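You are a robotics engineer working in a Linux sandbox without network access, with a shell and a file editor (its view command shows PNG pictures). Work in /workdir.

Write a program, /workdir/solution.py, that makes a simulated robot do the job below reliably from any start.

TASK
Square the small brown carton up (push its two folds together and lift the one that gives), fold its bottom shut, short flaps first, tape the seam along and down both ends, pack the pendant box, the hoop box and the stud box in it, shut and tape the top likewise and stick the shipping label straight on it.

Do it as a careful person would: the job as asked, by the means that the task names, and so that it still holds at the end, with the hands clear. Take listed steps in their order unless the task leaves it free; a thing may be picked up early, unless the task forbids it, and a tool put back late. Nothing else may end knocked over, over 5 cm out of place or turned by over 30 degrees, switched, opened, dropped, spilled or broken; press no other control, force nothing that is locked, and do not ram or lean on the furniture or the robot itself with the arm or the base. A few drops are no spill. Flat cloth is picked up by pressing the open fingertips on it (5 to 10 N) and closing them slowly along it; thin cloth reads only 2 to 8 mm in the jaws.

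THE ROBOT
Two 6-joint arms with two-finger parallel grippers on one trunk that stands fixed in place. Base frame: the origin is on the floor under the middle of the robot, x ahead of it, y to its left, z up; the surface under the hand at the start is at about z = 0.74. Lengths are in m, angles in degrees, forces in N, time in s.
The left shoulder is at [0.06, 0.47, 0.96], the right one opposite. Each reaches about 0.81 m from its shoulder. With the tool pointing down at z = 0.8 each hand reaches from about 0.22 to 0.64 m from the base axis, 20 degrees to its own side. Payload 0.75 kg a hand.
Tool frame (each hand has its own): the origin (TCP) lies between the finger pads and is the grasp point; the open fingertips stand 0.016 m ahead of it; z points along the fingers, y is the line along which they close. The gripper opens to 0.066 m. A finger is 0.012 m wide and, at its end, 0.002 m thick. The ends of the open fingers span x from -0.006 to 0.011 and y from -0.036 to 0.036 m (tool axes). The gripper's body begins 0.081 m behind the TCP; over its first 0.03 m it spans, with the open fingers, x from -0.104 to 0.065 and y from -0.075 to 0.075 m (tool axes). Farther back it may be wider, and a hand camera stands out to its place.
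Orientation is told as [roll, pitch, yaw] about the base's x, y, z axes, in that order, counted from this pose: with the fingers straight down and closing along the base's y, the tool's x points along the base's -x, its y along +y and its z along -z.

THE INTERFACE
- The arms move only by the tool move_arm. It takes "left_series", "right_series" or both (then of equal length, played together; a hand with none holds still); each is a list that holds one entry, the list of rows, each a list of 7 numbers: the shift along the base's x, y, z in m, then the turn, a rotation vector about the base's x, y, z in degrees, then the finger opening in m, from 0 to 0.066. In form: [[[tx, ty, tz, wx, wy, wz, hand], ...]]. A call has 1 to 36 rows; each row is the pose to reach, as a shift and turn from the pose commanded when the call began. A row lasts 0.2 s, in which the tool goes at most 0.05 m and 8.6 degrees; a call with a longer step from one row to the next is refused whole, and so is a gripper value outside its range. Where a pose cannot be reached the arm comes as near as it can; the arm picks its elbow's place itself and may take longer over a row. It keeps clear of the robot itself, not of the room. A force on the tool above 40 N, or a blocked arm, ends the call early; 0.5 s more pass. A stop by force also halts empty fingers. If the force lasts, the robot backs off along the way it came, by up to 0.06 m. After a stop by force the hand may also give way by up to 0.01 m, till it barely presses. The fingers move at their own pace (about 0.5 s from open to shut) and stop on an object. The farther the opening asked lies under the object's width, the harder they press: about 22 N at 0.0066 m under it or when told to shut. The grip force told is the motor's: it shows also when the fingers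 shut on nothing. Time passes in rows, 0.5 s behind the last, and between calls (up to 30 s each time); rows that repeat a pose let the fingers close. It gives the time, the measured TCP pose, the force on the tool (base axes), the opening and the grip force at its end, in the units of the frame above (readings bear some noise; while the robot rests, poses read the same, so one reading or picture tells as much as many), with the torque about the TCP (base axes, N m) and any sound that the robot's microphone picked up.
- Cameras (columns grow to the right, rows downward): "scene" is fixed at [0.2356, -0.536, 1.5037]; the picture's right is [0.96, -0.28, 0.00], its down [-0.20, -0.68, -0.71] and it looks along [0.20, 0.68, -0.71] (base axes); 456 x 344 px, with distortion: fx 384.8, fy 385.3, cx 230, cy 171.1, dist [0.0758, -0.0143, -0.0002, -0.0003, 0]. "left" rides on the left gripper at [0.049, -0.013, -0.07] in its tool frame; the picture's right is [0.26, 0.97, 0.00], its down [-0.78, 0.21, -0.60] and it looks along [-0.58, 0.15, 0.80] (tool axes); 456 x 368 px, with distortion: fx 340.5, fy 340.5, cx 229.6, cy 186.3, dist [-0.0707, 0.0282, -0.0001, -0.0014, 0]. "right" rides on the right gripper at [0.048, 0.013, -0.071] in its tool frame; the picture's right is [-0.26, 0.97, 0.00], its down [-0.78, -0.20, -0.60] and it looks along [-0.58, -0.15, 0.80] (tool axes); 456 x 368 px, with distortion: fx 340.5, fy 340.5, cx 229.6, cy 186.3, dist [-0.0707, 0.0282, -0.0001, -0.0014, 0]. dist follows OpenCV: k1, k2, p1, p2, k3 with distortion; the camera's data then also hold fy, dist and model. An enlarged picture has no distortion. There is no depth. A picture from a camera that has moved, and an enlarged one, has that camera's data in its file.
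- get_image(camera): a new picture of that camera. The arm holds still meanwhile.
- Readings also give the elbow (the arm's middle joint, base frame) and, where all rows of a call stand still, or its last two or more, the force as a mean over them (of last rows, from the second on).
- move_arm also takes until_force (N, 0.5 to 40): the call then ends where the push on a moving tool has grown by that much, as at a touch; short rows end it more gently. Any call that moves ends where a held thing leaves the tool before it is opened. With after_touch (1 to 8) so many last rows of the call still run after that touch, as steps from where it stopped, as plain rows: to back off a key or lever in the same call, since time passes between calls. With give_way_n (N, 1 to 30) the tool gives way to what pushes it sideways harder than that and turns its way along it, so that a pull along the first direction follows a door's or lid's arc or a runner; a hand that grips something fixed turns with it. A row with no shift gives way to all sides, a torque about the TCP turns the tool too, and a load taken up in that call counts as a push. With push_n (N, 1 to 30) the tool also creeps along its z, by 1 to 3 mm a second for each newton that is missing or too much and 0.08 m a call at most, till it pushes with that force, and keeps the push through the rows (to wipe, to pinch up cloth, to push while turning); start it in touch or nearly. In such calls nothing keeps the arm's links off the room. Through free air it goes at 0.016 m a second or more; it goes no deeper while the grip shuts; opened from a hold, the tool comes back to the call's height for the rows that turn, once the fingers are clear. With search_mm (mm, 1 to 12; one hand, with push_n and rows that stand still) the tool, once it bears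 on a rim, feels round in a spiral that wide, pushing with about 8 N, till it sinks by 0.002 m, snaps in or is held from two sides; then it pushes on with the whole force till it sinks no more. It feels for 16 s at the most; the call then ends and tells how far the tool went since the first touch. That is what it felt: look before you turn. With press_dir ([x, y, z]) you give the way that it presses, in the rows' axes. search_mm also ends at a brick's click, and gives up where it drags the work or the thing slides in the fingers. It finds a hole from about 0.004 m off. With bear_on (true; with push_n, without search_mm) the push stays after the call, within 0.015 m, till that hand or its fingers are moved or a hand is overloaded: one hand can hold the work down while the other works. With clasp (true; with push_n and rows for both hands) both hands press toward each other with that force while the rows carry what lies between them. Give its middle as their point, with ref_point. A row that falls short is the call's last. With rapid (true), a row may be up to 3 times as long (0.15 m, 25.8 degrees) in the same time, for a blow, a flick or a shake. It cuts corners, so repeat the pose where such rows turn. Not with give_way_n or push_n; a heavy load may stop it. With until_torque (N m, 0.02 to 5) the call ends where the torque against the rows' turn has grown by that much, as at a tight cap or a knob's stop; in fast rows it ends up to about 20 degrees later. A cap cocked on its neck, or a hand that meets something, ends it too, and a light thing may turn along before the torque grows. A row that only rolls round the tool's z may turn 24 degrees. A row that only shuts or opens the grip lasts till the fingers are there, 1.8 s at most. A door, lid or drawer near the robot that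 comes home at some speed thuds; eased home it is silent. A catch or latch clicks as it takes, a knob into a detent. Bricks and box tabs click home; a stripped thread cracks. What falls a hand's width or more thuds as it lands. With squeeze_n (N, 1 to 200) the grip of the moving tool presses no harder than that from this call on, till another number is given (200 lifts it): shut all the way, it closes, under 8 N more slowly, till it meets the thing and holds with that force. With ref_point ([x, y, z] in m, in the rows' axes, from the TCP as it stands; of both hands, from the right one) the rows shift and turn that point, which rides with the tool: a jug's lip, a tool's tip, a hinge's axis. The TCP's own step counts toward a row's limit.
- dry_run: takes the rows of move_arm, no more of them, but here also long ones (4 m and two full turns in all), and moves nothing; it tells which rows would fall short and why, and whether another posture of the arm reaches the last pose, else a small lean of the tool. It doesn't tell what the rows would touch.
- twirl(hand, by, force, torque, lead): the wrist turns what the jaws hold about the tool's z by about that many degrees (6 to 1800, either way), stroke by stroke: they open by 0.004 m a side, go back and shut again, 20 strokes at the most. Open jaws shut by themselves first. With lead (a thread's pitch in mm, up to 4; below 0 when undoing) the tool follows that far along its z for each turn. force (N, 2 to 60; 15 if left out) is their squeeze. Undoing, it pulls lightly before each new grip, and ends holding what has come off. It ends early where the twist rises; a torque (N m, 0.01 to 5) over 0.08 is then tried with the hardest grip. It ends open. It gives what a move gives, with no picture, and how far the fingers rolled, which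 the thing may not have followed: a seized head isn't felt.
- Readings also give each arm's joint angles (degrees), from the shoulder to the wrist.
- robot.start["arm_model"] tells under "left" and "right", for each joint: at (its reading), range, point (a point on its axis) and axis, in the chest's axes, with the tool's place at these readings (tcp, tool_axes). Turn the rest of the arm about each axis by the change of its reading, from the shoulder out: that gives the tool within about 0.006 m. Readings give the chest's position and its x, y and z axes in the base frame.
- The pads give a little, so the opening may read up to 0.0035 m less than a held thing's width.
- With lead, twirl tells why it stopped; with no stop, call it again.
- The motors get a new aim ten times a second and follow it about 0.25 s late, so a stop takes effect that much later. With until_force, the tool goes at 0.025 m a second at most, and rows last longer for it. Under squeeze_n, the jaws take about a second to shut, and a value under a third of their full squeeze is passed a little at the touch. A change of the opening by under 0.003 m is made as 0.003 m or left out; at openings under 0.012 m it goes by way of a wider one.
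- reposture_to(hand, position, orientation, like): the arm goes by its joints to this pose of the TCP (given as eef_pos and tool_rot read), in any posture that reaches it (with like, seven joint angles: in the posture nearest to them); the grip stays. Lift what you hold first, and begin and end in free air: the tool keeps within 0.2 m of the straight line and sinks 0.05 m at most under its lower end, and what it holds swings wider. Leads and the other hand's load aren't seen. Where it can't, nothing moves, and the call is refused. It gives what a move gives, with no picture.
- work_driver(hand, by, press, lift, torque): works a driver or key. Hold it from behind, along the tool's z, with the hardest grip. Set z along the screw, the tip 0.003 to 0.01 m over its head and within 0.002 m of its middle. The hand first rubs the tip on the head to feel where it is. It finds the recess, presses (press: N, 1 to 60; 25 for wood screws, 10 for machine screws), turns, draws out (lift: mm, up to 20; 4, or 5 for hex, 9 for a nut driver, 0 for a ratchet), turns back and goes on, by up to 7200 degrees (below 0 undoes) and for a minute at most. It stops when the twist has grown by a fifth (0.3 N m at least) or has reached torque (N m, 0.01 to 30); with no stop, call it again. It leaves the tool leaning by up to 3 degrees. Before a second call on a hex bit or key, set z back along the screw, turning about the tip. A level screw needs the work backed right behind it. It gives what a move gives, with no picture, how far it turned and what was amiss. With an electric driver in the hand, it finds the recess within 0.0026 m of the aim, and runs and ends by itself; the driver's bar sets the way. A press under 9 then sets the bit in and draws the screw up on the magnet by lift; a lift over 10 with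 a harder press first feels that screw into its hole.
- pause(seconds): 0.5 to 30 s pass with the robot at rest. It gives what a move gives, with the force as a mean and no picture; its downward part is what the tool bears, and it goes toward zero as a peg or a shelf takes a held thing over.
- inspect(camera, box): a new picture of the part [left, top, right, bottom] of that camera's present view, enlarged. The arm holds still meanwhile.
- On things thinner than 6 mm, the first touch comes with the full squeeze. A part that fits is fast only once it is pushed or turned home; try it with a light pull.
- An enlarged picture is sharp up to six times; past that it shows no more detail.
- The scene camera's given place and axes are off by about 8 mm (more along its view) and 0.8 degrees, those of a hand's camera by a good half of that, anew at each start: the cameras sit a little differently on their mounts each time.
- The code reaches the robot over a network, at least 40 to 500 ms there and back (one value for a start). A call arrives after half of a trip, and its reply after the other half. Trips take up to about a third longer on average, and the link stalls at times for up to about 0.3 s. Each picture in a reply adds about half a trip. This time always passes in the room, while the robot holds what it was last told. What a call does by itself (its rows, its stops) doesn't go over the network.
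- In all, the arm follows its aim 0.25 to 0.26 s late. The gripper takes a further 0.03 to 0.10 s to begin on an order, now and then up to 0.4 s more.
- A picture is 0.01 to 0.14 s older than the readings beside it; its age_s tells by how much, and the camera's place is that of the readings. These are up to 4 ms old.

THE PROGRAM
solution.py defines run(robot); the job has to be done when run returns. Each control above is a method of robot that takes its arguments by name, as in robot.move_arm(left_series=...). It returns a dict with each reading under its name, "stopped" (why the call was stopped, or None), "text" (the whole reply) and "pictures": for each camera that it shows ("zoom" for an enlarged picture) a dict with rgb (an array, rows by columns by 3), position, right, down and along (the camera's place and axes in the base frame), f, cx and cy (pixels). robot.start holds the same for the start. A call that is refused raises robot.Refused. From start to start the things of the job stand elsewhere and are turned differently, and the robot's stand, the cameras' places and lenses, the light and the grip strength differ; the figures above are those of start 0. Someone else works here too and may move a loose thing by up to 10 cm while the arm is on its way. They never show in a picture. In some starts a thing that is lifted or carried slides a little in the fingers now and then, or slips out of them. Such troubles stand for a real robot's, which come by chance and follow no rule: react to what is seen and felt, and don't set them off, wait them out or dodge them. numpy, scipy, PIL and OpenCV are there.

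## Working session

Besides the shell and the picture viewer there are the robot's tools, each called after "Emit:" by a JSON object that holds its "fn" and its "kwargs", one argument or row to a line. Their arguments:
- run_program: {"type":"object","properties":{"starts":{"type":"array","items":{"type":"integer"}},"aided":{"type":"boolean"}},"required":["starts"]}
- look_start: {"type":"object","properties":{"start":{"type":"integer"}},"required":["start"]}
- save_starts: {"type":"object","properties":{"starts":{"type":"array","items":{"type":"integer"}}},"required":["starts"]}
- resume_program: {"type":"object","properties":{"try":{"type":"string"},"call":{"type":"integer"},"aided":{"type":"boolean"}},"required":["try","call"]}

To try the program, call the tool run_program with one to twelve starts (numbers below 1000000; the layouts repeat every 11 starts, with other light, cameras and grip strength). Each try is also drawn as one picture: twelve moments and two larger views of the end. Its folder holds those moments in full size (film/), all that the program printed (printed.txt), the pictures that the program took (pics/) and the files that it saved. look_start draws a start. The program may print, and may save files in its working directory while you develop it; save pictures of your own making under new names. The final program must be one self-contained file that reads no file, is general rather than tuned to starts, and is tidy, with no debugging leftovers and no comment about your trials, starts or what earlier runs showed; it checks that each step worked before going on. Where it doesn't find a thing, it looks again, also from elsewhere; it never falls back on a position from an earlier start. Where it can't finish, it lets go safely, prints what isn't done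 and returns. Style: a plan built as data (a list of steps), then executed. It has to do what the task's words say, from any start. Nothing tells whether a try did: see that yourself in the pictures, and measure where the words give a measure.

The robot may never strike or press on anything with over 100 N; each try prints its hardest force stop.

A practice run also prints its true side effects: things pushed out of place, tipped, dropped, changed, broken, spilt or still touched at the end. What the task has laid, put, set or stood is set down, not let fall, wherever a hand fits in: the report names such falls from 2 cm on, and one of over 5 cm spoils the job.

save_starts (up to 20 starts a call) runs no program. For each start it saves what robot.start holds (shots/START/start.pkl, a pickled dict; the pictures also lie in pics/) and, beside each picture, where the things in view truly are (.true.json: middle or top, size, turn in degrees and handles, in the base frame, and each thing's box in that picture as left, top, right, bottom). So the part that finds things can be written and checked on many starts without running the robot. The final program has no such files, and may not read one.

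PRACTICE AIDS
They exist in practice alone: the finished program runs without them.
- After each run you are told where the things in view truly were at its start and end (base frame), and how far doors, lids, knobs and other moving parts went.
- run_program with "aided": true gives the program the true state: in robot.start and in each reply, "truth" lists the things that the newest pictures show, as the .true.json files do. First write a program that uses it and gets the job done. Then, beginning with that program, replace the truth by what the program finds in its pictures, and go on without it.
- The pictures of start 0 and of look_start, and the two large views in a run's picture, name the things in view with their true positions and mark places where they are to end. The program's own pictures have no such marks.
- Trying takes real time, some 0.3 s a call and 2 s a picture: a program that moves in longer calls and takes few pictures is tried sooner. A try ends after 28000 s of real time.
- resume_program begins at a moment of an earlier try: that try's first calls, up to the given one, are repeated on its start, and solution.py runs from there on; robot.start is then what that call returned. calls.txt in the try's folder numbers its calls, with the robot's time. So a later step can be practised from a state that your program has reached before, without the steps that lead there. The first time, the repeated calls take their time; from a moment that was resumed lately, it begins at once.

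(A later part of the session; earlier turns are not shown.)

```bash
cd /workdir; cat src/d_things.py; cat src/e_job.py
```

```text
# ---------------------------------------------------------------- the things of the job

HALF_LONG, HALF_WIDE, CARD = 0.1, 0.075, 0.004      # the carton's inside, and its card
LONG_RIM, SHORT_RIM, FLAP = 0.0457, 0.0418, 0.076   # the hinges' distance from the middle, and the flaps' length
BOX = np.array([0.09, 0.055, 0.034])
LABEL, LABEL_LEVEL = np.array([0.09, 0.06]), TABLE + 0.075
BOX_HUES = {'pendant box': (-0.17, 0.3, -0.4), 'hoop box': (-0.1, -0.49, 0), 'stud box': (0.52, 0.13, 0.21)}
WHITE, RED = (0.6, 0.06, 0.06), (-0.3, 0.49, 0.07)
CELL = 0.005
GRID = np.stack(np.meshgrid(np.arange(0.14, 0.8, CELL), np.arange(-0.75, 0.75, CELL), [0], indexing='ij'), -1)[:, :, 0]

# The tape gun's axes start at its hub: x from the handle to the nose, z up as it lies on the table.
ROLLER, HANDLE, GUN_LEVEL = np.array([0.1075, -0.06, 0]), np.array([-0.0835, -0.027, 0]), TABLE + 0.029
GUN = [slab((-0.187, -0.0585), (-0.038, -0.016), (-0.015, 0.015)), drum(np.zeros(2), 0.054, (-0.024, 0.024)),
       drum(np.zeros(2), 0.038, (0.024, 0.026)), drum(ROLLER[:2], 0.0125, (-0.024, 0.026))]


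def carton_solids(corner, folds, legs):
    """The walls, with those flaps that are not folded yet, and the upper flaps. x runs along the carton and z through it.
    Walls and folds go left, right, near, far."""
    long, wide = HALF_LONG * X, HALF_WIDE * toward(corner)
    walls, flaps = [], []
    for k, (middle, along) in enumerate(((-long, wide), (long, wide), (-wide, long), (wide, long))):
        out = np.cross(unit(along), UP)
        out *= np.sign(out @ middle)
        half, middle, across, rim = norm(along), middle + CARD / 2 * out, (-CARD / 2, CARD / 2), (SHORT_RIM, LONG_RIM)[k // 2]
        height = -rim - FLAP * legs, rim + FLAP * (folds is None)
        walls += placed([slab((-half, half), across, height)], middle, np.c_[unit(along), out, UP])
        if folds is not None:
            flaps += placed([slab((0.002 - half, half - 0.002), across, (0, FLAP))], middle + rim * UP,
                            np.c_[unit(along), arc(folds[k], out, 1), arc(90 + folds[k], out, 1)])
    return walls + flaps


def likeness(views, points, hue, masked=False):
    """How much the pictures show a hue at each of the points, from 0 to 1."""
    total, seen, leeway = 0, 0, (0.45 if hue[0] > 0 else 0.9, 0.2, 0.2)
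    for view in views:
        pixels = view.project(points)
        valid = view.shows(pixels) & ~(masked & view.at(view.arms, pixels))
        total, seen = total + valid * np.exp(-norm((view.at(view.hues, pixels) - hue) / leeway) ** 2), seen + valid
    return total / (seen + 0.3)


def peaks(image, count):
    """The places on the table at which a map stands out from what lies round them."""
    image = cv2.blur(image, (11, 11)) - 1.5 * cv2.blur(image, (35, 35))
    for _ in range(count):
        place = GRID[np.unravel_index(image.argmax(), image.shape)]
        image[norm(GRID - place) < 0.05] = -1
        yield place


class Thing:
    """Something to be found in pictures. Its values begin with x, y and yaw."""
    level, hue, patch = TABLE, None, None   # the height, hue and half size of a plain part round its origin
    radius, masked, enough, sure = 0.09, True, 0.4, 0.6
    spread, turns = [0.01, 0.01, 5], np.arange(0, 180, 6.0)

    def __init__(self, name):
        self.name, self.values = name, np.zeros(len(self.spread))

    @property
    def centre(self):
        return at_height(self.values, self.level)

    @property
    def axes(self):
        return spin(self.values[2])

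    def facing(self, views, point):
        """The views that show a point best."""
        views = [view for view in views if view.shows(view.project(point), 15)]
        return sorted(views, key=lambda view: norm(view.project(point) - np.divide(view.size, 2)))[:6]

    def score(self, views, values):
        score = agreement(views, self.shape(values), self.masked)
        if self.hue is not None:
            spots = np.array(list(itertools.product(*np.outer(self.patch, np.linspace(-1, 1, 7)), [0])))
            points = at_height(values, self.level) + spots @ spin(values[2]).T
            score *= min(1, 3.5 * likeness(views, points, self.hue, self.masked).mean())
        return score

    def best(self, views, values, reach, turns, step, count=2):
        views = self.facing(views, at_height(values, self.level))
        fits = [fit(views, self.shape, guess, self.spread, self.masked)
                for guess in sweep(views, self.shape, values, reach, turns, step, self.masked, count if views else 0)]
        return max([(self.score(views, found), found) for found in fits], key=lambda pair: pair[0], default=(0, values))

    def anywhere(self, views):
        places = peaks(likeness(views, GRID + self.level * UP, self.hue), 4)
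        return [self.best(views, place, 0.024, self.turns, 0.004) for place in places]

    def update(self, views, near=True, far=True):
        """Seeks it near where it was, then farther off. Tells whether it was found."""
        results = [self.best(views, self.values, 0.021, np.arange(-9, 10, 3.0), 0.003) if near else (0, self.values)]
        if views and far and results[0][0] < self.sure:
            results += self.anywhere(views)
        self.quality, values = max(results, key=lambda pair: pair[0])
        if self.quality >= self.enough:
            self.values = values
        return self.quality >= self.enough


class Box(Thing):
    level, patch = LID, (0.038, 0.021)

    def __init__(self, name):
        super().__init__(name)
        self.hue = BOX_HUES[name]

    def shape(self, values):
        return placed([slab(*np.outer(BOX, [-0.5, 0.5]))], at_height(values, LID - BOX[2] / 2), spin(values[2]))


class Label(Thing):
    """The label on its feeder; its yaw points from the free end inward."""
    level, hue, patch, radius, masked, turns = LABEL_LEVEL, WHITE, (0.04, 0.026), 0.11, False, np.arange(-60, 61, 5.0)

    @property
    def tip(self):
        return self.centre - LABEL[0] / 2 * self.axes[:, 0]

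    def shape(self, values):
        solids = [slab(*np.outer(LABEL, [-0.5, 0.5]), (-0.0005, 0)),
                  slab((-0.021, 0.097), (-0.06, 0.06), (TABLE - LABEL_LEVEL, -0.001))]
        return placed(solids, at_height(values, LABEL_LEVEL), spin(values[2]))


class Gun(Thing):
    level, hue, patch, radius, turns = GUN_LEVEL + 0.026, RED, (0.024, 0.024), 0.17, np.arange(-180, 180, 5.0)

    def shape(self, values):
        return placed(GUN, at_height(values, GUN_LEVEL), spin(values[2]))


class Blank(Thing):
    """The carton on its side: x, y and yaw of the wall on the table, and the angle at which the next one rises."""
    radius, enough, sure, spread = 0.23, 0.42, 0.6, [0.01, 0.01, 5, 3]

    @property
    def hinge(self):
        """The middle of the right edge of the wall on the table."""
        return self.centre + HALF_LONG * self.axes[:, 0] + CARD / 2 * UP

    def shape(self, values):
        axes = np.c_[toward(values[2]), UP, toward(values[2] - 90)]
        middle = at_height(values, TABLE + CARD) + axes @ (HALF_WIDE * toward(values[3]))
        return placed(carton_solids(values[3], None, True), middle, axes)

    def anywhere(self, views):
        if self.values[3] > 10:
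            return [self.best(views, np.r_[self.values[:3], rise], 0.12, np.arange(-12, 13, 4.0), 0.006, 1)
                    for rise in range(4, 95, 8)]

        def outline(values):
            return placed([slab((-0.177, 0.177), (-0.12, 0.12), (0, 2 * CARD))], at_height(values, TABLE), spin(values[2]))

        patch, results = np.array([0.42, 0.15, TABLE]), []
        for x, y, yaw in sweep(self.facing(views, patch), outline, patch * [1, 1, 0], 0.24, np.arange(0, 180, 3.0), 0.008):
            for way in (yaw, yaw - 180):
                guess = np.r_[[x, y] - HALF_WIDE * toward(way)[:2], way, 2]
                results.append(self.best(views, guess, 0.009, np.arange(-3, 4, 1.5), 0.003, 1))
        return results


class Carton(Thing):
    """The carton on end: x, y and yaw, the angle of its corners, and how far the four upper flaps are folded."""
    radius, enough, sure, spread = 0.17, 0.28, 0.42, [0.01, 0.01, 5, 4, 6, 6, 6, 6]
    legs = True     # the lower flaps are still open, and it stands on them

    @property
    def middle(self):
        return at_height(self.values, TABLE + LONG_RIM + (FLAP if self.legs else CARD / 2))

    @property
    def level(self):
        return self.middle[2] + SHORT_RIM

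    @property
    def folds(self):
        return self.values[4:]

    def shape(self, values):
        return placed(carton_solids(values[3], values[4:], self.legs), at_height(values, self.middle[2]), spin(values[2]))

    def anywhere(self, views):
        return [self.best(views, self.values, 0.12, np.arange(-36, 37, 4.0), 0.006, 3)]

    def read_fold(self, views, k, low, high):
        """Finds how far a flap is folded, between two bounds."""
        def shown(angle):
            self.values[4 + k] = angle
            solids = self.shape(self.values)
            return sum((trace(view, solids, 0.0025, True, [4 + k])[4] - 0.3).sum() for view in views)

        self.values = self.values.copy()
        self.values[4 + k] = max(np.arange(low, high + 1, 2.5), key=shown)


def table_edge(wood):
    """How far ahead of the robot the table begins, given a map of where wood shows."""
    profile = np.percentile(wood[:45, 40:200], 70, axis=1)
    return GRID[np.flatnonzero(profile < 0.5 * np.median(profile[-8:])).max(initial=0), 0, 0]


def bare_up_to(wood, near, right, left):
    """How far ahead a strip of the table is bare."""
    x, y = GRID[:, 0, 0], GRID[0, :, 1]
    taken = (cv2.medianBlur(wood.astype(np.float32), 5)[:, (y > right) & (y < left)] < 0.25).sum(1) > 3
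    return x[taken & (x > near)].min(initial=x[-1])


# ---------------------------------------------------------------- looking and reaching

PARK = np.array([0.0, -40, 135, 0, 75, 0])
# Postures from which the hand cameras see the table from many sides.
LOOKS = np.array([[82, -10, 138, -85, 57, -25], [28, 17, 82, 7, 76, -80], [25, 4, 96, 9, 57, -117],
                  [6, 17, 97, -108, -88, -146], [6, -2, 140, 101, 69, 16], [87, 28, 80, 110, -64, 41],
                  [86, 43, 61, 108, -93, 87], [85, -9, 139, 89, -64, 149], [51, 46, 37, 8, 86, 122],
                  [59, 36, 58, -3, 81, 78]], float)
SIGHT = unit([-0.43, 0, 0.89])      # the way in which a hand camera looks past the fingers


class Bench:
    """Knows where the things are, and gets the hands to them."""

    def __init__(self, robot):
        self.bot = Bot(robot)
        self.left, self.right = self.hands = self.bot.hands
        self.eyes = Eyes(self.bot)
        self.boxes = {name: Box(name) for name in BOX_HUES}
        self.label, self.gun, self.blank, self.carton = Label('label'), Gun('tape gun'), Blank('carton'), Carton('carton')

    def park(self, *hands):
        for hand in hands or self.hands:
            if abs(hand.q - PARK).max() > 3:
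                self.bot.move_joints(hand, PARK)

    def survey(self):
        """Looks at the table from many sides, which tells the errors of joints and cameras, and finds all things."""
        blocks = self.bot.blocks
        blocks.update(things=Block((0.6, 0), (0.9, 1.4), TABLE + 0.11), back=Block((0.85, 0), (0.56, 1.4), 1.1))
        for hand in self.hands:
            self.bot.hop(hand, hand.q - [0, 2, 0, 0, 0, 0])
        self.park()
        views = [self.eyes.zoom(np.array([x, y, LID]), 0.17) for x, y in ((.42, -.1), (.42, .15), (.42, .4), (.62, .2))]
        views = [view for view in views if view]
        for hand in self.hands:
            for q in LOOKS:
                self.bot.move_joints(hand, q)
                views.append(self.eyes.look(hand))
            self.park(hand)
        self.eyes.calibrate(views)
        for thing in (*self.boxes.values(), self.label, self.gun, self.blank):
            if not thing.update(views, near=False):
                raise Failed(f'the {thing.name} is not to be seen')
            self.note(thing)
        wood = likeness(views, GRID + TABLE * UP, WOOD, True)
        self.edge = table_edge(wood)
        del blocks['things'], blocks['back']
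        blocks['leaflet'] = Block((bare_up_to(wood, 0.5, 0.25, 0.38) + 0.25, 0.275), (0.4, 0.35), 1.1)
        blocks['display'] = Block((bare_up_to(wood, 0.4, -0.65, -0.3) + 0.2, -0.65), (0.4, 0.6), 1.1)
        blocks['wall'] = Block((0.5, self.gun.values[1] + 0.35), (1, 0.4), 1.6)

    def note(self, thing):
        """Has the arms keep clear of a thing."""
        along, yaw = thing.axes[:, 0], thing.values[2]
        if isinstance(thing, Box):
            block = Block(thing.centre, BOX[:2], LID, yaw)
        elif thing is self.label:
            block = Block(thing.centre + 0.026 * along, (0.142, 0.12), LABEL_LEVEL, yaw)
        elif thing is self.gun:
            block = Block(thing.centre - 0.034 * along, (0.31, 0.13), thing.level, yaw)
        elif thing is self.blank:
            run, rise = 2 * HALF_WIDE * toward(thing.values[3])[:2]
            block = Block(thing.centre + run / 2 * along, (0.21 + abs(run), 0.24), TABLE + 2 * CARD + rise, yaw)
        else:
            block = Block(thing.centre, (0.208, 0.158), thing.level + 0.008 + FLAP * cos(thing.folds.min()), yaw)
        self.bot.blocks[thing.name] = block

    def glance(self, thing):
        """Pictures of a thing from all cameras that face it."""
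        views = [self.eyes.zoom(thing.centre, thing.radius)]
        for hand in self.hands:
            ray = (thing.centre - hand.pos) @ hand.rot - LENS * [1, hand.sign, 1]
            if 0.1 < norm(ray) < 0.6 and unit(ray) @ (LENS_AXES[:, 2] * [1, hand.sign, 1]) > cos(28):
                views.append(self.eyes.look(hand))
        views = [view for view in views if view]
        for view, hand in itertools.product(views, self.hands):
            middles, radii = hand.balls(hand.q_read + hand.offset)
            view.cover(middles[0, len(GRIPPER):-6], radii[len(GRIPPER):-6])
        return views

    def peer(self, hand, point, aside=0):
        """Holds a hand's camera over a place, if it can."""
        course = heading(point - hand.shoulder)
        for lean, distance, swing in itertools.product((0, 15, -15, 30), (0.28, 0.22), (aside, aside / 2, -20, 20)):
            axes = tilt(course + swing, lean)
            pose = point - axes @ (distance * SIGHT + LENS), axes, OPEN
            q = self.bot.posture_for(hand, [pose], margin=0.03)
            if q is not None and self.bot.apart(hand, q)[0] > 0.05:
                self.bot.travel(hand, [pose])
                return True
        return False

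    def find(self, thing, free=None):
        """Looks where a thing is now. The free hands may move for a better view."""
        free, found = self.hands if free is None else free, thing.update(self.glance(thing))
        for aside in (0, 40, -40) if free else ():
            if found:
                break
            self.park(*free)
            views = [self.eyes.zoom(thing.centre, thing.radius + 0.1)]
            for hand in free:
                if self.peer(hand, thing.centre, aside):
                    views.append(self.eyes.look(hand))
                    self.park(hand)
            found = thing.update([view for view in views if view])
        if not found:
            raise Failed(f'the {thing.name} is not to be seen')
        self.note(thing)

    def choose(self, route, options, ignore=()):
        """The first option, a hand and what else a route takes, with which that hand can go the route."""
        return next((option for option in options if self.bot.posture_for(option[0], route(*option), ignore) is not None), None)

    def approach(self, thing, route, options, ignore=(), free=None):
        """Brings a hand to the start of a route at a thing and makes sure that the thing is still there."""
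        for _ in range(4):
            option = self.choose(route, options, (thing.name, *ignore))
            if option is None:
                break
            hand = option[0]
            self.bot.travel(hand, route(*option), (thing.name, *ignore))
            self.find(thing, free)
            poses = route(*option)
            if norm(poses[0][0] - hand.p) < 0.025 and norm(turn_of(poses[0][1] @ hand.R.T)) < 12:
                self.bot.fly(hand, poses[0])
                return hand, poses
        raise Failed(f'no hand gets at the {thing.name}')

    def drag(self, thing, hands, spot, top, shift, swing=0):
        """Presses the spread fingertips on a spot of a thing and draws it along the table."""
        def route(hand, lean, roll, way):
            axes = tilt(thing.values[2] + way, lean, roll)
            tip = at_height(thing.centre + thing.axes @ spot, top + 0.003)
            return [by_tip(tip + 0.09 * UP + 0.03 * axes[:, 0], axes, OPEN), by_tip(tip, axes), by_tip(tip + shift, spin(swing) @ axes)]

        ways = (0, 180) if thing is self.blank else (90, -90)
        options = list(itertools.product(hands, (0, 15, 28), (0, 180), ways))
        hand, (_, start, end) = self.approach(thing, route, options, ['table', *self.boxes])
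        self.bot.fly(hand, (start[0] + 0.012 * UP,))
        self.bot.go(hand, start, step=0.006)
        self.bot.go(hand, start, start, start, (end[0] + 0.004 * unit(shift + 1e-9), end[1]), step=0.012, swing=3, push_n=7)
        self.bot.shift(hand, 0.05 * UP, step=0.02)
        self.bot.hop(hand, hand.q - [0, 4, 0, 0, 0, 0])
        thing.values = thing.values + np.r_[shift[:2] + ((np.eye(3) - spin(swing)) @ thing.axes @ spot)[:2], swing,
                                            np.zeros(len(thing.values) - 3)]
        self.note(thing)
```

```bash
cd /workdir; cat src/f_boxes.py src/g_erect.py src/h_close.py
```

```text
# ---------------------------------------------------------------- the boxes

BOX_GRIP = LID - 0.002      # the TCP's height on a box


class Boxes(Bench):
    def holds_box(self, hand):
        return BOX[1] - 0.008 < hand.width < BOX[1] + 0.005

    def take_box(self, hand, pose):
        self.bot.fly(hand, (pose[0] + 0.028 * UP,), step=0.02)
        self.bot.settle({hand: hand.p})
        self.bot.go(hand, pose, step=0.008)
        self.bot.grip(hand, 0)

    def move_box(self, box, goal, via):
        """Carries a box low over the table and sets it down lengthwise to the robot's side."""
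        def route(hand, way, lean, roll, end):
            axes = tilt(box.values[2] + way, lean, roll)
            grip, low = at_height(box.centre, BOX_GRIP), BOX_GRIP + 0.019
            return [(grip + 0.08 * UP + 0.04 * axes[:, 0], axes, OPEN), (grip, axes), (at_height(grip, low), axes),
                    (at_height(via, low), tilt(end, lean, roll)), (at_height(goal, low),), (at_height(goal, BOX_GRIP),)]

        def options(hand):
            return [(hand, way, lean, roll, end) for lean in (0, 15, 28) for roll in (0, 180) for way in (0, 180)
                    for end in (90, -90)]

        ignore = (*self.boxes, 'label', 'carton')
        for _ in range(6):
            if norm(box.centre - at_height(goal, LID)) < 0.02 and abs(wrap(box.values[2] - 90, 180)) < 15:
                return
            beside = box.centre + np.outer([-0.055, 0.055], box.axes[:, 1])
            if self.bot.blocks['label'].distance(beside).min() < 0.005:
                self.drag(box, (self.right, self.left), np.zeros(3), LID, -0.06 * self.label.axes[:, 0])
                continue
            hand, stop = self.right, goal
            if self.choose(route, options(hand), ignore) is None:
                self.park(self.right)
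                hand, stop, kept = self.left, np.array([self.edge + 0.12, 0]), (goal, via)
                goal = via = stop
            _, poses = self.approach(box, route, options(hand), ignore)
            self.take_box(hand, poses[1])
            if self.holds_box(hand):
                height = hand.pos[2]
                self.bot.fly(hand, *poses[2:5], step=0.025)
            if self.holds_box(hand):
                self.bot.go(hand, (at_height(hand.p, height + 0.001),), step=0.005)
                box.values = np.r_[stop, 90]
            self.bot.grip(hand, OPEN)
            self.bot.fly(hand, (hand.p + 0.08 * UP,))
            self.find(box)
            if hand is self.left:
                goal, via = kept
                self.park(hand)
        raise Failed(f'the {box.name} does not get out of the way')

    def clear_boxes(self):
        """Lines the boxes up at the right, to make room for the carton."""
        x = max(self.edge + 0.075, 0.29)
        via = np.array([x, -0.3])
        for y, box in zip((-0.6, -0.49, -0.38), sorted(self.boxes.values(), key=lambda box: norm(box.values[:2] - via))):
            self.move_box(box, np.array([x, y]), via)
        self.park()


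# ---------------------------------------------------------------- squaring the carton up

class Erecting(Bench):
    def slide_blank(self):
        """Draws the flat carton to where both hands reach its folds."""
        blank = self.blank
        place = np.array([min(np.clip(self.edge + 0.115, 0.31, 0.35), self.label.tip[0] - 0.135), 0.02, TABLE])
        for _ in range(8):
            swing, spot, goal = wrap(-90 - blank.values[2]), 0.02 * X, place
            if abs(swing) > 15:
                spot, goal = HALF_WIDE * X, np.array([0.365, 0.21, TABLE])
            shift = goal - blank.centre - blank.axes @ spot
            if abs(swing) < 5 and abs(shift[0]) < 0.012 and abs(shift[1]) < 0.02:
                return
            self.drag(blank, [self.left], spot, TABLE + 0.01, shift, swing)
            self.peer(self.left, blank.centre + 0.05 * blank.axes[:, 0])
            self.find(blank)
        raise Failed('the flat carton does not slide into place')

    def touch_table(self, hand, tip, axes):
        poses = [by_tip(at_height(tip, TABLE + z), axes, 0) for z in (0.08, 0.03, 0.014)]
        self.bot.travel(hand, poses, ['table', 'carton'])
        self.bot.fly(hand, poses[1])
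        self.bot.go(hand, poses[2], step=0.008)
        if not self.bot.touch(hand, -UP, 0.036):
            raise Failed(f'the {hand.side} hand does not feel the table')

    def feel(self, hand, direction, height):
        """Steps along at one height till the hand is held back."""
        for _ in range(14):
            self.bot.shift(hand, 0.005 * direction + 0.7 * (height - hand.pos[2]) * UP)
            if -hand.lag @ direction > 0.005:
                return
        raise Failed('the folds of the carton are not where they were seen')

    def lift_fold(self):
        """Pushes the folds together and lifts the right one, which gives."""
        bot, left, right, blank = self.bot, self.left, self.right, self.blank
        yaw, u = blank.values[2], blank.axes[:, 0]
        self.touch_table(left, blank.centre - 0.12 * u, tilt(yaw, 19, 180))
        self.touch_table(right, blank.centre + 0.27 * u, tilt(yaw + 180, 15))
        height = right.pos[2] + 0.005
        bot.go(right, (at_height(right.p, height),))
        self.feel(right, -u, height)
        hinge = right.pos + TIP * right.R[:, 2] - 0.015 * u - arc(2, u, 2 * HALF_WIDE)

        def at(rise):
            ease = np.clip((rise - 35) / 30, 0, 1) * (0.009 * u - 0.003 * UP)
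            return by_tip(hinge + arc(rise, u, 2 * HALF_WIDE) + ease, tilt(yaw + 180, 15 + rise / 4))

        bot.go(right, *map(at, (10, 20, 30, 40, 50, 60, 70, 77)), step=0.01)
        bot.go(right, *map(at, range(70, 29, -10)), step=0.02)
        bot.fly(right, (right.p + 0.07 * u + 0.02 * UP,))
        blank.values = np.r_[blank.values[:2] - 0.015 * u[:2], yaw, 30]
        self.find(blank, ())

    def overbend(self):
        """Takes the raised fold between the spread fingers and bends it well past square, since it springs back."""
        bot, left, right, blank = self.bot, self.left, self.right, self.blank
        yaw, u = blank.values[2], blank.axes[:, 0]

        def at(rise, up=0.0, lean=20.0):
            axes = tilt(yaw + 180, lean, 90)
            front = axes[:, 1] * -np.sign(axes[:, 1] @ u)
            return by_tip(hinge + arc(rise, u, 2 * HALF_WIDE) + up * UP - OPEN / 2 * front, axes, OPEN)

        hinge = blank.hinge - 0.03 * u + 0.006 * UP
        start = at(18)
        bot.fly(right, (start[0] + 0.03 * u + 0.07 * UP, *start[1:]), (start[0] + 0.04 * UP,))
        bot.go(right, start, step=0.012)
        self.feel(right, -u, start[0][2])
        hinge = hinge + right.p - start[0]
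        bot.go(right, *[at(rise, 0.002) for rise in range(26, 51, 8)], step=0.01)
        heel = left.p + left.R @ [-0.006, 0, TIP]
        bot.go(left, *[by_tip(heel + 0.006 * axes[:, 0], axes) for axes in (tilt(yaw, lean, 180) for lean in (25, 31, 37))], swing=3)
        bot.go(right, at(60, 0.001), at(70, 0, 18), at(80, -0.001, 15), at(87, -0.003, 12), at(90, -0.006, 12), step=0.01)
        bot.shift(left, 0.012 * UP - 0.02 * u, step=0.01)
        bot.fly(left, (left.p - 0.1 * u + 0.04 * UP,), (left.p - 0.15 * u + 0.15 * UP,))
        bot.go(right, *[at(rise, np.interp(rise, [100, 120], [-0.007, 0]), np.interp(rise, [90, 110, 143], [12, 10, 22]))
                        for rise in (100, 110, 120, 130, 137, 143)], step=0.01)
        bot.go(right, *[at(rise, 0.004, 16) for rise in range(132, 91, -10)], step=0.01)
        bot.fly(right, (right.p + 0.04 * u + 0.06 * UP,), (right.p + 0.2 * u + 0.08 * UP,))
        blank.values = np.r_[blank.values[:3], 86]
        self.note(blank)
        self.find(blank)


# ---------------------------------------------------------------- folding the flaps

# A level finger bears on a short flap's edge and takes it in: inward and up from the hinge, and the hand's lean.
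SHORT_FOLD = [(-0.02, 0.11, 88), (0.015, 0.1, 88), (0.015, 0.082, 88), (0.055, 0.069, 88), (0.072, 0.055, 88),
              (0.078, 0.038, 82), (0.07, 0.018, 74), (0.055, 0.002, 66), (0.05, -0.002, 60)]


def flank(point, course, lean, opening, back=0.0):
    """The pose that lays the fingers' lower side on a point, so far back from their tips."""
    axes = tilt(course, lean, 180)
    return by_tip(point + (0.006 + 0.123 * back) * axes[:, 0] + back * axes[:, 2], axes, opening)


class Folding(Bench):
    def on_carton(self, u, n, z):
        """A point given along, across and above the middle of the carton's rim."""
        return self.carton.centre + self.carton.axes @ [u, n, z]

    def watch(self, *folds):
        """Looks how the carton has shifted under the hands, which stay where they are.
        The folds are told as they should be, followed by two bounds where they are to be read."""
        carton, views = self.carton, self.glance(self.carton)
        carton.values = np.r_[carton.values[:4], [np.ravel(fold)[0] for fold in folds]]
        carton.update(views, far=False)
        for k, fold in enumerate(folds):
            if np.ndim(fold):
                carton.read_fold(views, k, *fold[1:])
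        self.note(carton)

    def at_short_flap(self, hand, inward, up, lean):
        course = self.carton.values[2] + 90 - 90 * hand.sign
        return flank(self.on_carton(hand.sign * (inward - HALF_LONG - CARD / 2), 0, up), course, lean, 0.04)

    def fold_short_flaps(self):
        """Presses both short flaps down at once, so that their pushes cancel."""
        bot = self.bot
        for hand in self.hands:
            bot.travel(hand, [self.at_short_flap(hand, *stop) for stop in SHORT_FOLD], ['carton', 'label'])
        self.find(self.carton, ())
        paths = {hand: [self.at_short_flap(hand, *stop) for stop in SHORT_FOLD] for hand in self.hands}
        bot.play({hand: path[:2] for hand, path in paths.items()}, free=True, step=0.012)
        bot.play({hand: path[2:] for hand, path in paths.items()}, step=0.006, swing=3)
        bot.settle({hand: hand.p for hand in self.hands})

    def hold_short_flaps(self):
        """The left hand takes over both short flaps from above, which frees the right one."""
        bot, left, right = self.bot, self.left, self.right

        def holding(fold, up=0.0, across=0.048):
            n = self.carton.axes[:, 1]
            return by_tip(self.on_carton(0.067 * (sin(fold) - 1), across, 0.067 * cos(fold) + up + 0.002), frame(0.2 * n - UP, -n), OPEN)

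        bot.go(left, self.at_short_flap(left, 0.045, 0.025, 66), self.at_short_flap(left, 0.03, 0.05, 70), step=0.012)
        bot.fly(left, self.at_short_flap(left, 0, 0.11, 70))
        self.watch(45, 90, 0, 0)
        path = [holding(50, 0.06, 0.03), holding(50, 0.012), *map(holding, (50, 60, 75, 95))]
        bot.travel(left, path, ['carton'])
        bot.fly(left, path[1])
        bot.go(left, *path[2:], step=0.005)
        bot.go(right, self.at_short_flap(right, 0.04, 0.02, 66), self.at_short_flap(right, 0, 0.05, 70), step=0.012)
        bot.fly(right, self.at_short_flap(right, -0.05, 0.09, 75))
        self.watch(92, 92, 0, 0)

    def fold_long_flaps(self):
        """Folds the near long flap over the short ones, then the far one. Let go, they keep the short ones down."""
        bot, left, right, hinge = self.bot, self.left, self.right, HALF_WIDE + CARD / 2

        def near(fold, lean, up=0.0, back=0.0):
            edge = self.on_carton(0.05, FLAP * sin(fold) - hinge - back, CARD + FLAP * cos(fold) + up)
            return flank(edge, self.carton.values[2] + 120, lean, 0, 0.018)

        def far(fold, off=0.007, up=0.0):
            n, radius = self.carton.axes[:, 1], np.interp(fold, [0, 40], [0.06, 0.055])
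            tip = self.on_carton(-0.045, hinge, CARD + up) + arc(90 - fold, -n, radius) + arc(180 - fold, -n, off)
            return by_tip(tip, frame(0.55 * n - UP, -n), OPEN)

        def route(hand, lean):
            return [near(0, lean, 0.03, 0.04), near(0, lean, 0.02, 0.01), near(0, lean, 0.003, 0.01), near(22, lean, -0.004),
                    near(42, lean, -0.005), near(58, min(lean, 82), -0.003), near(75, min(lean, 73)), near(92, 64), near(92, 64)]

        _, lean = self.choose(route, [(right, lean) for lean in (88, 82, 76, 70)], ['carton']) or (right, 66)
        path = route(right, lean)
        bot.travel(right, path, ['carton'])
        bot.fly(right, path[1])
        bot.go(right, *path[2:5], step=0.008)
        self.watch(92, 92, (30, 0, 50), 0)
        if self.carton.folds[2] < 15:
            raise Failed('the near long flap is stuck')
        bot.fly(left, (left.p + 0.105 * UP - 0.02 * self.carton.axes[:, 1],))
        bot.track(right, path[5:], step=0.008, swing=3)
        self.watch(92, 92, 88, 0)
        bot.fly(left, far(0, 0.04, 0.03))
        bot.fly(left, far(0, 0.04))
        bot.track(left, [far(0, 0.025), far(20, 0.012), far(40), far(60, 0.005), far(78, 0.003)], 0.008, step=0.008)
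        bot.go(left, far(70), far(50), far(35), far(35, 0.01, 0.05), step=0.015)
        bot.go(right, near(70, min(lean, 73)), near(50, min(lean, 80)), near(35, lean), near(35, lean, 0.02), step=0.015)
        bot.fly(right, near(35, lean, 0.05, 0.06))
        self.park()
        self.watch(88, 88, (50, 20, 70), (36, 10, 70))
```

```bash
cd /workdir; cat src/i_tape.py src/j_pack.py src/k_label.py
```

```text
# ---------------------------------------------------------------- taping

PINCH = HANDLE + [0.01, 0, -0.013]      # where the fingertips hold the gun
NOSE = np.array([0.12, -0.06, -0.027])  # the corner on which it pivots as it is lifted
HANG = 50                               # it turns in the fingers till its handle rests on the gripper, at this lean
GUN_GRIPS = list(itertools.product((12, 6, 18), (0, 6, -6, 12, -12)))     # the hand's lean and swing
GRIP_STIFFNESS = 0.14                   # N m for each degree that the gun bends in the fingers
RADIUS = 0.0125                         # of the roller
WALL = HALF_LONG + CARD + RADIUS
TAB = 0.052                             # how far the tape goes down the ends
GUN_BALLS = np.array([(0, 0, 0, .06), (.06, -.04, 0, .032), (.105, -.057, -.014, .019), (.105, -.057, .014, .019),
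                      *[(x, -.027, 0, .018) for x in (-.08, -.11, -.14, -.172)]])


class Taping(Folding):
    def gun_route(self, values, lean, swing):
        """From above the handle, to the grip, and up with the gun."""
        flat, axes = spin(values[2] + swing), tilt(values[2] + swing, lean, 180)
        nose = at_height(values, GUN_LEVEL) + spin(values[2]) @ PINCH + flat @ (NOSE - PINCH)
        arch = [by_tip(nose + flat @ pitch(rise) @ (PINCH - NOSE), axes) for rise in np.linspace(0, HANG - lean, 4)]
        return [(arch[0][0] + 0.06 * UP, axes, 0.05), *arch, (arch[-1][0] + 0.03 * UP, axes)]

    def holds_gun(self):
        return 0.015 < self.left.width < 0.03

    def take_gun(self):
        bot, left = self.bot, self.left
        _, poses = self.approach(self.gun, lambda _, *grip: self.gun_route(self.gun.values, *grip),
                                 [(left, *grip) for grip in GUN_GRIPS], ['table'])
        bot.fly(left, (poses[1][0] + 0.03 * UP,), step=0.015)
        bot.settle({left: left.p})
        bot.go(left, poses[1], step=0.008)
        bot.grip(left, 0, squeeze_n=12)
        bot.go(left, *poses[2:], step=0.012)
        bot.grip(left, 0, squeeze_n=200)
        if not self.holds_gun():
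            raise Failed('the tape gun is not in the hand')
        del bot.blocks['tape gun']
        self.gun_taken = poses, left.q
        self.hold_gun(PINCH - TIP * tilt(0, HANG, 180)[:, 2], tilt(0, HANG, 180))

    def hold_gun(self, place, axes):
        """Notes the pose of the tool in the axes of the gun."""
        self.gun_grip, self.left.load = (place, axes), np.c_[(GUN_BALLS[:, :3] - place) @ axes, GUN_BALLS[:, 3]]

    def held_gun(self):
        """The hub and the axes of the gun in the hand."""
        axes = self.left.rot @ self.gun_grip[1].T
        return self.left.pos - axes @ self.gun_grip[0], axes

    def sight_gun(self, view, spread):
        """Sees how the gun sits in the fingers. The spread is that of its shift and turn about the grip."""
        left, (hub, axes) = self.left, self.held_gun()

        def pose(values):
            turned = axes @ turn(values[3:])
            return hub + axes @ (PINCH + values[:3]) - turned @ PINCH, turned

        def shape(values):
            return placed(GUN, *pose(values))

        guesses = np.vstack([np.zeros(6), *[1.4 * sense * np.diag(spread)[[0, 2, 4]] for sense in (1, -1)]])
        fits = [fit([view], shape, fit([view], shape, guess, spread), spread) for guess in guesses]
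        hub, axes = pose(max(fits, key=lambda values: agreement([view], shape(values)) - norm(values / spread) / 100))
        self.hold_gun((left.pos - hub) @ axes, axes.T @ left.rot)

    def roller(self):
        """Where the roller is: along the seam, across it and above the top."""
        hub, axes = self.held_gun()
        return (hub + axes @ ROLLER - self.on_carton(0, 0, 1.5 * CARD)) @ self.carton.axes

    def at_roller(self, u, z, lean, inward=0.0, down=0.0):
        """The pose that has the roller so far along the seam and above the top, the handle leaning ahead,
        and the roller pushing toward the left and down with those forces."""
        along = self.carton.axes[:, 0]
        axes = frame(-self.carton.axes[:, 1], sin(lean) * along - cos(lean) * UP)
        roller, force = self.on_carton(u, self.aside, z + 1.5 * CARD), -inward * along - down * UP
        bend = np.cross(axes @ (ROLLER - PINCH), force) @ axes[:, 2] / GRIP_STIFFNESS
        axes = axes @ spin(bend)
        return self.left.pressing((roller + axes @ (self.gun_grip[0] - ROLLER), axes @ self.gun_grip[1]), force, roller)

    def raise_gun(self):
        """Brings the gun upright to the carton's right end."""
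        self.aside = 0
        self.bot.travel(self.left, [self.at_roller(0.14, 0, 10), self.at_roller(0.135, -TAB, 8)], ['carton'])
        self.sight_gun(self.eyes.look(self.left), [0.008, 0.002, 0.002, 3, 5, 4])
        self.sight_gun(self.eyes.zoom(self.held_gun()[0], 0.16), [0.003, 0.002, 0.005, 2, 2, 1])

    def hold_top(self, u):
        """A finger lies across both long flaps and holds them shut and the carton in its place."""
        bot, right = self.bot, self.right

        def route(hand, swing):
            return [flank(self.on_carton(u, n, z), self.carton.values[2] + 90 + swing, lean, 0) for n, z, lean in
                    ((0.02, 0.11, 80), (0.045, 0.065, 80), (0.035, 0.035, 75), (0.022, 0.012, 68), (0.018, 0.006, 66))]

        _, poses = self.approach(self.carton, route, [(right, swing) for swing in range(15, 41, 5)], free=())
        bot.go(right, *poses[1:-1], right.pressing(poses[-1], -15 * UP, self.on_carton(u, 0.018, 0.006)), step=0.008, swing=3)
        self.watch(90, 90, (90, 60, 90), (90, 60, 90))

    def let_top_go(self):
        right, axes = self.right, self.right.rot
        self.bot.go(right, (right.pos + 0.012 * UP, axes),
                    (right.pos + 0.06 * UP - 0.06 * self.carton.axes[:, 1], tilt(heading(axes[:, 2]), 56, 180)), step=0.012, swing=3)

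    def roll(self, *stops):
        """Rolls through stops. Away from the walls, it steers the next ones back to the seam."""
        self.bot.go(self.left, *[self.at_roller(*stop) for stop in stops], step=0.007, swing=2.5)
        if not any(stops[-1][3:4]):
            self.aside = np.clip(self.aside - 0.7 * self.roller()[1], -0.012, 0.012)

    def tape_wall(self, end, lean, start, stop, forces):
        """Rolls over an end wall, and again harder unless the tape is heard to come off its roll."""
        for force in forces:
            self.roll((end * 0.13, start, lean))
            self.bot.heard = ''
            self.roll((end * WALL, start, lean, end * force))
            self.roll((end * WALL, stop, lean, end * force))
            if 'rip' in self.bot.heard:
                return force
            self.roll((end * 0.135, stop, lean))
        raise Failed('the tape does not stick to the wall')

    def start_tape(self):
        """Sticks the tape's end on the right wall and rolls up over the edge."""
        self.bot.fly(self.left, self.at_roller(0.135, -TAB, 8), step=0.01)
        self.tape_wall(1, 8, -TAB, -0.006, (6.3, 7.5, 9))
        self.roll((0.112, 0.012, 9, 2), (0.1, 0.018, 10))
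        self.roll((0.096, RADIUS, 12, 0, 10))
        self.roll((0.085, RADIUS, 14, 0, 10))

    def run_tape(self):
        """Rolls along the seam, and the right hand takes hold again behind the gun."""
        self.let_top_go()
        for u, lean in ((0.04, 18), (-0.01, 24), (-0.07, 38)):
            self.roll((u, RADIUS, lean, 0, 10))
        self.hold_top(0.025)

    def end_tape(self):
        """Rolls over the left edge and down the wall, and tilts the blade into the tape."""
        self.roll((-0.078, RADIUS, 50, 0, 7), (-0.09, RADIUS, 58, 0, 5), (-0.11, 0.003, 61), (-0.122, -0.003, 63))
        force = self.tape_wall(-1, 63, -0.018, -TAB, (7.5, 9, 10.5))
        for lean in (50, 38, 30):
            if 'snap' not in self.bot.heard:
                self.roll((-WALL, -TAB, lean, -force))
        if 'snap' not in self.bot.heard:
            raise Failed('the tape is not cut')
        self.bot.fly(self.left, self.at_roller(-0.15, -0.04, 42), self.at_roller(-0.19, 0.03, 42), step=0.012)
        self.let_top_go()
        self.park(self.right)

    def lay_gun(self):
        """Lays the gun down where it was, nose first."""
        bot, left, ((above, *arch), posture) = self.bot, self.left, self.gun_taken
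        bot.move_joints(left, posture)
        left.load = NOTHING
        bot.go(left, *arch[-2::-1], step=0.008)
        bot.grip(left, 0.05)
        bot.fly(left, above, step=0.015)
        self.park(left)
        self.find(self.gun)


# ---------------------------------------------------------------- packing

FLOOR = 2 * CARD        # of the carton, over the table
PACK_LEAN = 22          # the hand leans so, since its body would else land on the far flap


class Packing(Boxes, Folding):
    def in_carton(self, u, z, bank=0.0, opening=None):
        """The pose inside the carton, with the hand banked so that its body keeps to the middle."""
        n = self.carton.axes[:, 1]
        return at_height(self.on_carton(u, 0.028, 0), z), turn(-bank * n) @ tilt(heading(n), PACK_LEAN), opening

    def push_box(self, side):
        """Pushes the box beside the fingers against an end wall, by opening them."""
        bot, right, low = self.bot, self.right, LID + FLOOR + 0.003
        bot.fly(right, self.in_carton(0.018 * side, low + 0.034, 3 * side), step=0.008)
        bot.fly(right, self.in_carton(-0.02 * side, low + 0.034, -5 * side, 0.008), step=0.01)
        bot.settle({right: right.p})
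        bot.go(right, self.in_carton(-0.022 * side, low, -5 * side), step=0.006)
        bot.go(right, self.in_carton(0, low, 0, OPEN), step=0.002)
        bot.track(right, [self.in_carton(0.01 * side, low, side)] * 2, 0.005, step=0.003)
        bot.go(right, self.in_carton(0, low, 0, 0.05), step=0.005)

    def pack(self, name, side):
        """Sets a box into the carton: at its right end (1), its left end (-1) or between them (0)."""
        bot, right, box, high = self.bot, self.right, self.boxes[name], self.carton.level + FLAP + 0.062

        def route(hand, way):
            axes, grip = tilt(box.values[2] + way, PACK_LEAN), at_height(box.centre, LID) + 0.008 * toward(box.values[2] + way)
            beside, facing, _ = self.in_carton(0.2, LID + 0.02)
            return [(grip + 0.08 * UP + 0.03 * axes[:, 0], axes, OPEN), (grip, axes), (at_height(grip, LID + 0.06), axes),
                    (at_height(beside, LID + 0.06), facing), (at_height(beside, high),), self.in_carton(0.026 * side, high, 6 * side),
                    self.in_carton(0.026 * side, LID + FLOOR, 6 * side)]

        self.park(self.left)
        self.find(self.carton, [right])
        _, poses = self.approach(box, route, [(right, 0), (right, 180)], [*self.boxes, 'carton'], free=[right])
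        self.take_box(right, poses[1])
        low = right.pos[2] + FLOOR + 0.002
        bot.fly(right, *poses[2:4])
        if not self.holds_box(right):
            raise Failed(f'the {name} is not in the hand')
        del bot.blocks[name]
        bot.fly(right, *poses[4:6])
        for z in (high - 0.045, high - 0.075):
            bot.fly(right, self.in_carton(0.026 * side, z, 6 * side), step=0.012)
        bot.track(right, [self.in_carton(0.026 * side, z, 6 * side) for z in (low + 0.06, low + 0.042, low + 0.015, low)], 0.006, step=0.008)
        bot.grip(right, OPEN if side else 0.062)
        if side:
            self.push_box(side)
        bot.fly(right, self.in_carton(0, low + 0.04), step=0.008)
        bot.fly(right, self.in_carton(0, high), step=0.02)


# ---------------------------------------------------------------- the label

BITE = 0.012            # how far the fingers take the label's free end
LABEL_ASIDE = 0.038     # of its middle from the seam, so that it lies on one flap
PEEL = [(0.008, 0.008), (0, 0.02), (-0.01, 0.04), (-0.03, 0.07)]    # the fingertips' way: inward and up


class Labelling(Carrying, Folding):
    def peel_route(self, hand, roll, swing, _):
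        along, axes = self.label.axes[:, 0], tilt(self.label.values[2] + swing, 62, roll)
        return [by_tip(self.label.tip + (BITE + inward) * along + up * UP, axes, None if up or inward else 0.024)
                for inward, up in ((-0.06, 0.04), (-0.035, 0), (0, 0), *PEEL)]

    def over_label(self, hand, flap, u, up):
        """A point over the label's place, so far from its middle toward the hand that brings it."""
        return self.on_carton(-hand.sign * u, flap * LABEL_ASIDE, 1.5 * CARD + up)

    def lay_route(self, hand, roll, swing, flap):
        """The label hangs from the fingers: its far end lands first, and the rest is laid down about it."""
        back = -hand.sign * self.carton.axes[:, 0]
        return [by_tip(self.over_label(hand, flap, -LABEL[0] / 2, up) + arc(rise, back, LABEL[0] - BITE), tilt(heading(-back) + swing, lean, roll))
                for up, rise, lean in ((0.04, 35, 62), (0.01, 35, 62), (0, 35, 62), (0, 26, 63), (0, 18, 65), (0, 10, 67), (0, 3, 68))]

    def press_pose(self, hand, flap, u, up):
        """The pose of the other hand."""
        return by_tip(self.over_label(hand, flap, u, up), tilt(heading(-hand.sign * self.carton.axes[:, 0]), 35, 180), 0.03)

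    def label_way(self):
        """The hand, its roll and the flap with which the label can be brought to the carton as it stands."""
        def works(hand, roll, swing, flap):
            other, way = self.hands[hand is self.left], (hand, roll, swing, flap)
            routes = ((hand, self.peel_route(*way), ['label']), (hand, self.lay_route(*way), ['carton']),
                      (other, [self.press_pose(hand, flap, u, up) for u, up in ((-0.03, 0.06), (-0.03, 0), (0.035, 0))], ['carton']))
            return all(self.bot.posture_for(*route, 0.012) is not None for route in routes)

        self.note(self.carton)
        ways = [(hand, roll, swing, flap) for swing in (0, 12, -12) for hand in (self.right, self.left) for roll in (90, -90) for flap in (-1, 1)]
        return next((way for way in ways if works(*way)), None)

    def place_for_label(self):
        """Moves the carton, if it stands where the hand must be to take the label."""
        carton, values = self.carton, self.carton.values
        if self.label_way():
            return
        places = [np.array([x, y, -90]) for x in np.arange(max(self.edge + 0.08, 0.31), 0.43, 0.03) for y in np.arange(-0.15, 0.25, 0.03)]
        for place in sorted(places, key=lambda place: norm(place[:2] - values[:2])):
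            free = self.bot.blocks['label'].distance(at_height(place, TABLE) + [[0.08, y, 0] for y in (-0.1, 0, 0.1)]).min() > 0.04
            carton.values = np.r_[place, values[3:]]
            if free and self.label_way() and all(self.bot.posture_for(hand, [self.at_end(hand, rolled(place, -90), gap) for gap in (0.16, 0.1)],
                                                                      ['carton']) is not None for hand in self.hands):
                carton.values = values
                self.note(carton)
                return self.shove(place)
        raise Failed('the label and the carton cannot both be reached')

    def take_label(self):
        """Pinches the label's free end and peels it off its feeder."""
        bot, self.way = self.bot, self.label_way()
        self.park()
        bot.grip(self.way[0], 0.024)
        hand, poses = self.approach(self.label, self.peel_route, [self.way])
        bot.fly(hand, poses[1], step=0.012)
        bot.settle({hand: hand.p})
        bot.track(hand, [(poses[1][0] / 2 + poses[2][0] / 2,), poses[2]], 0.006, step=0.006)
        bot.grip(hand, 0)
        bot.go(hand, *poses[3:], step=0.005)

    def stick_label(self):
        """Lays the label on a flap. The other hand presses it on, which also frees it from the fingers."""
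        bot, (hand, _, _, flap) = self.bot, self.way
        other = self.hands[hand is self.left]

        def press(u):
            bot.go(other, self.press_pose(hand, flap, u, 0.015), step=0.012)
            bot.go(other, other.pressing(self.press_pose(hand, flap, u, 0), -12 * UP, self.over_label(hand, flap, u, 0)), step=0.005)

        def lift():
            bot.go(other, (other.pos + 0.015 * UP, other.rot), step=0.008)

        hand.load = np.array([[0, 0, 0.05, 0.03], [0, 0, 0.08, 0.03]])
        _, poses = self.approach(self.carton, self.lay_route, [self.way], free=[other])
        hand.load = NOTHING
        bot.fly(hand, poses[1], step=0.01)
        bot.track(hand, poses[1:], 0.006, step=0.005)
        bot.travel(other, [self.press_pose(hand, flap, u, up) for u, up in ((-0.03, 0.06), (-0.03, 0), (0.035, 0))], ['carton'])
        bot.fly(other, self.press_pose(hand, flap, -0.03, 0.02))
        press(-0.03)
        lift()
        press(0.003)
        bot.grip(hand, 0.012)
        back = -hand.sign * self.carton.axes[:, 0]
        bot.shift(hand, 0.05 * back, step=0.004)
        bot.fly(hand, (hand.p + 0.04 * back + 0.04 * UP,))
        for u in (0.02, 0.036, -0.015, -0.038):
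            lift()
            press(u)
        lift()
        bot.fly(other, (other.p + 0.05 * UP,))
        self.park()
```

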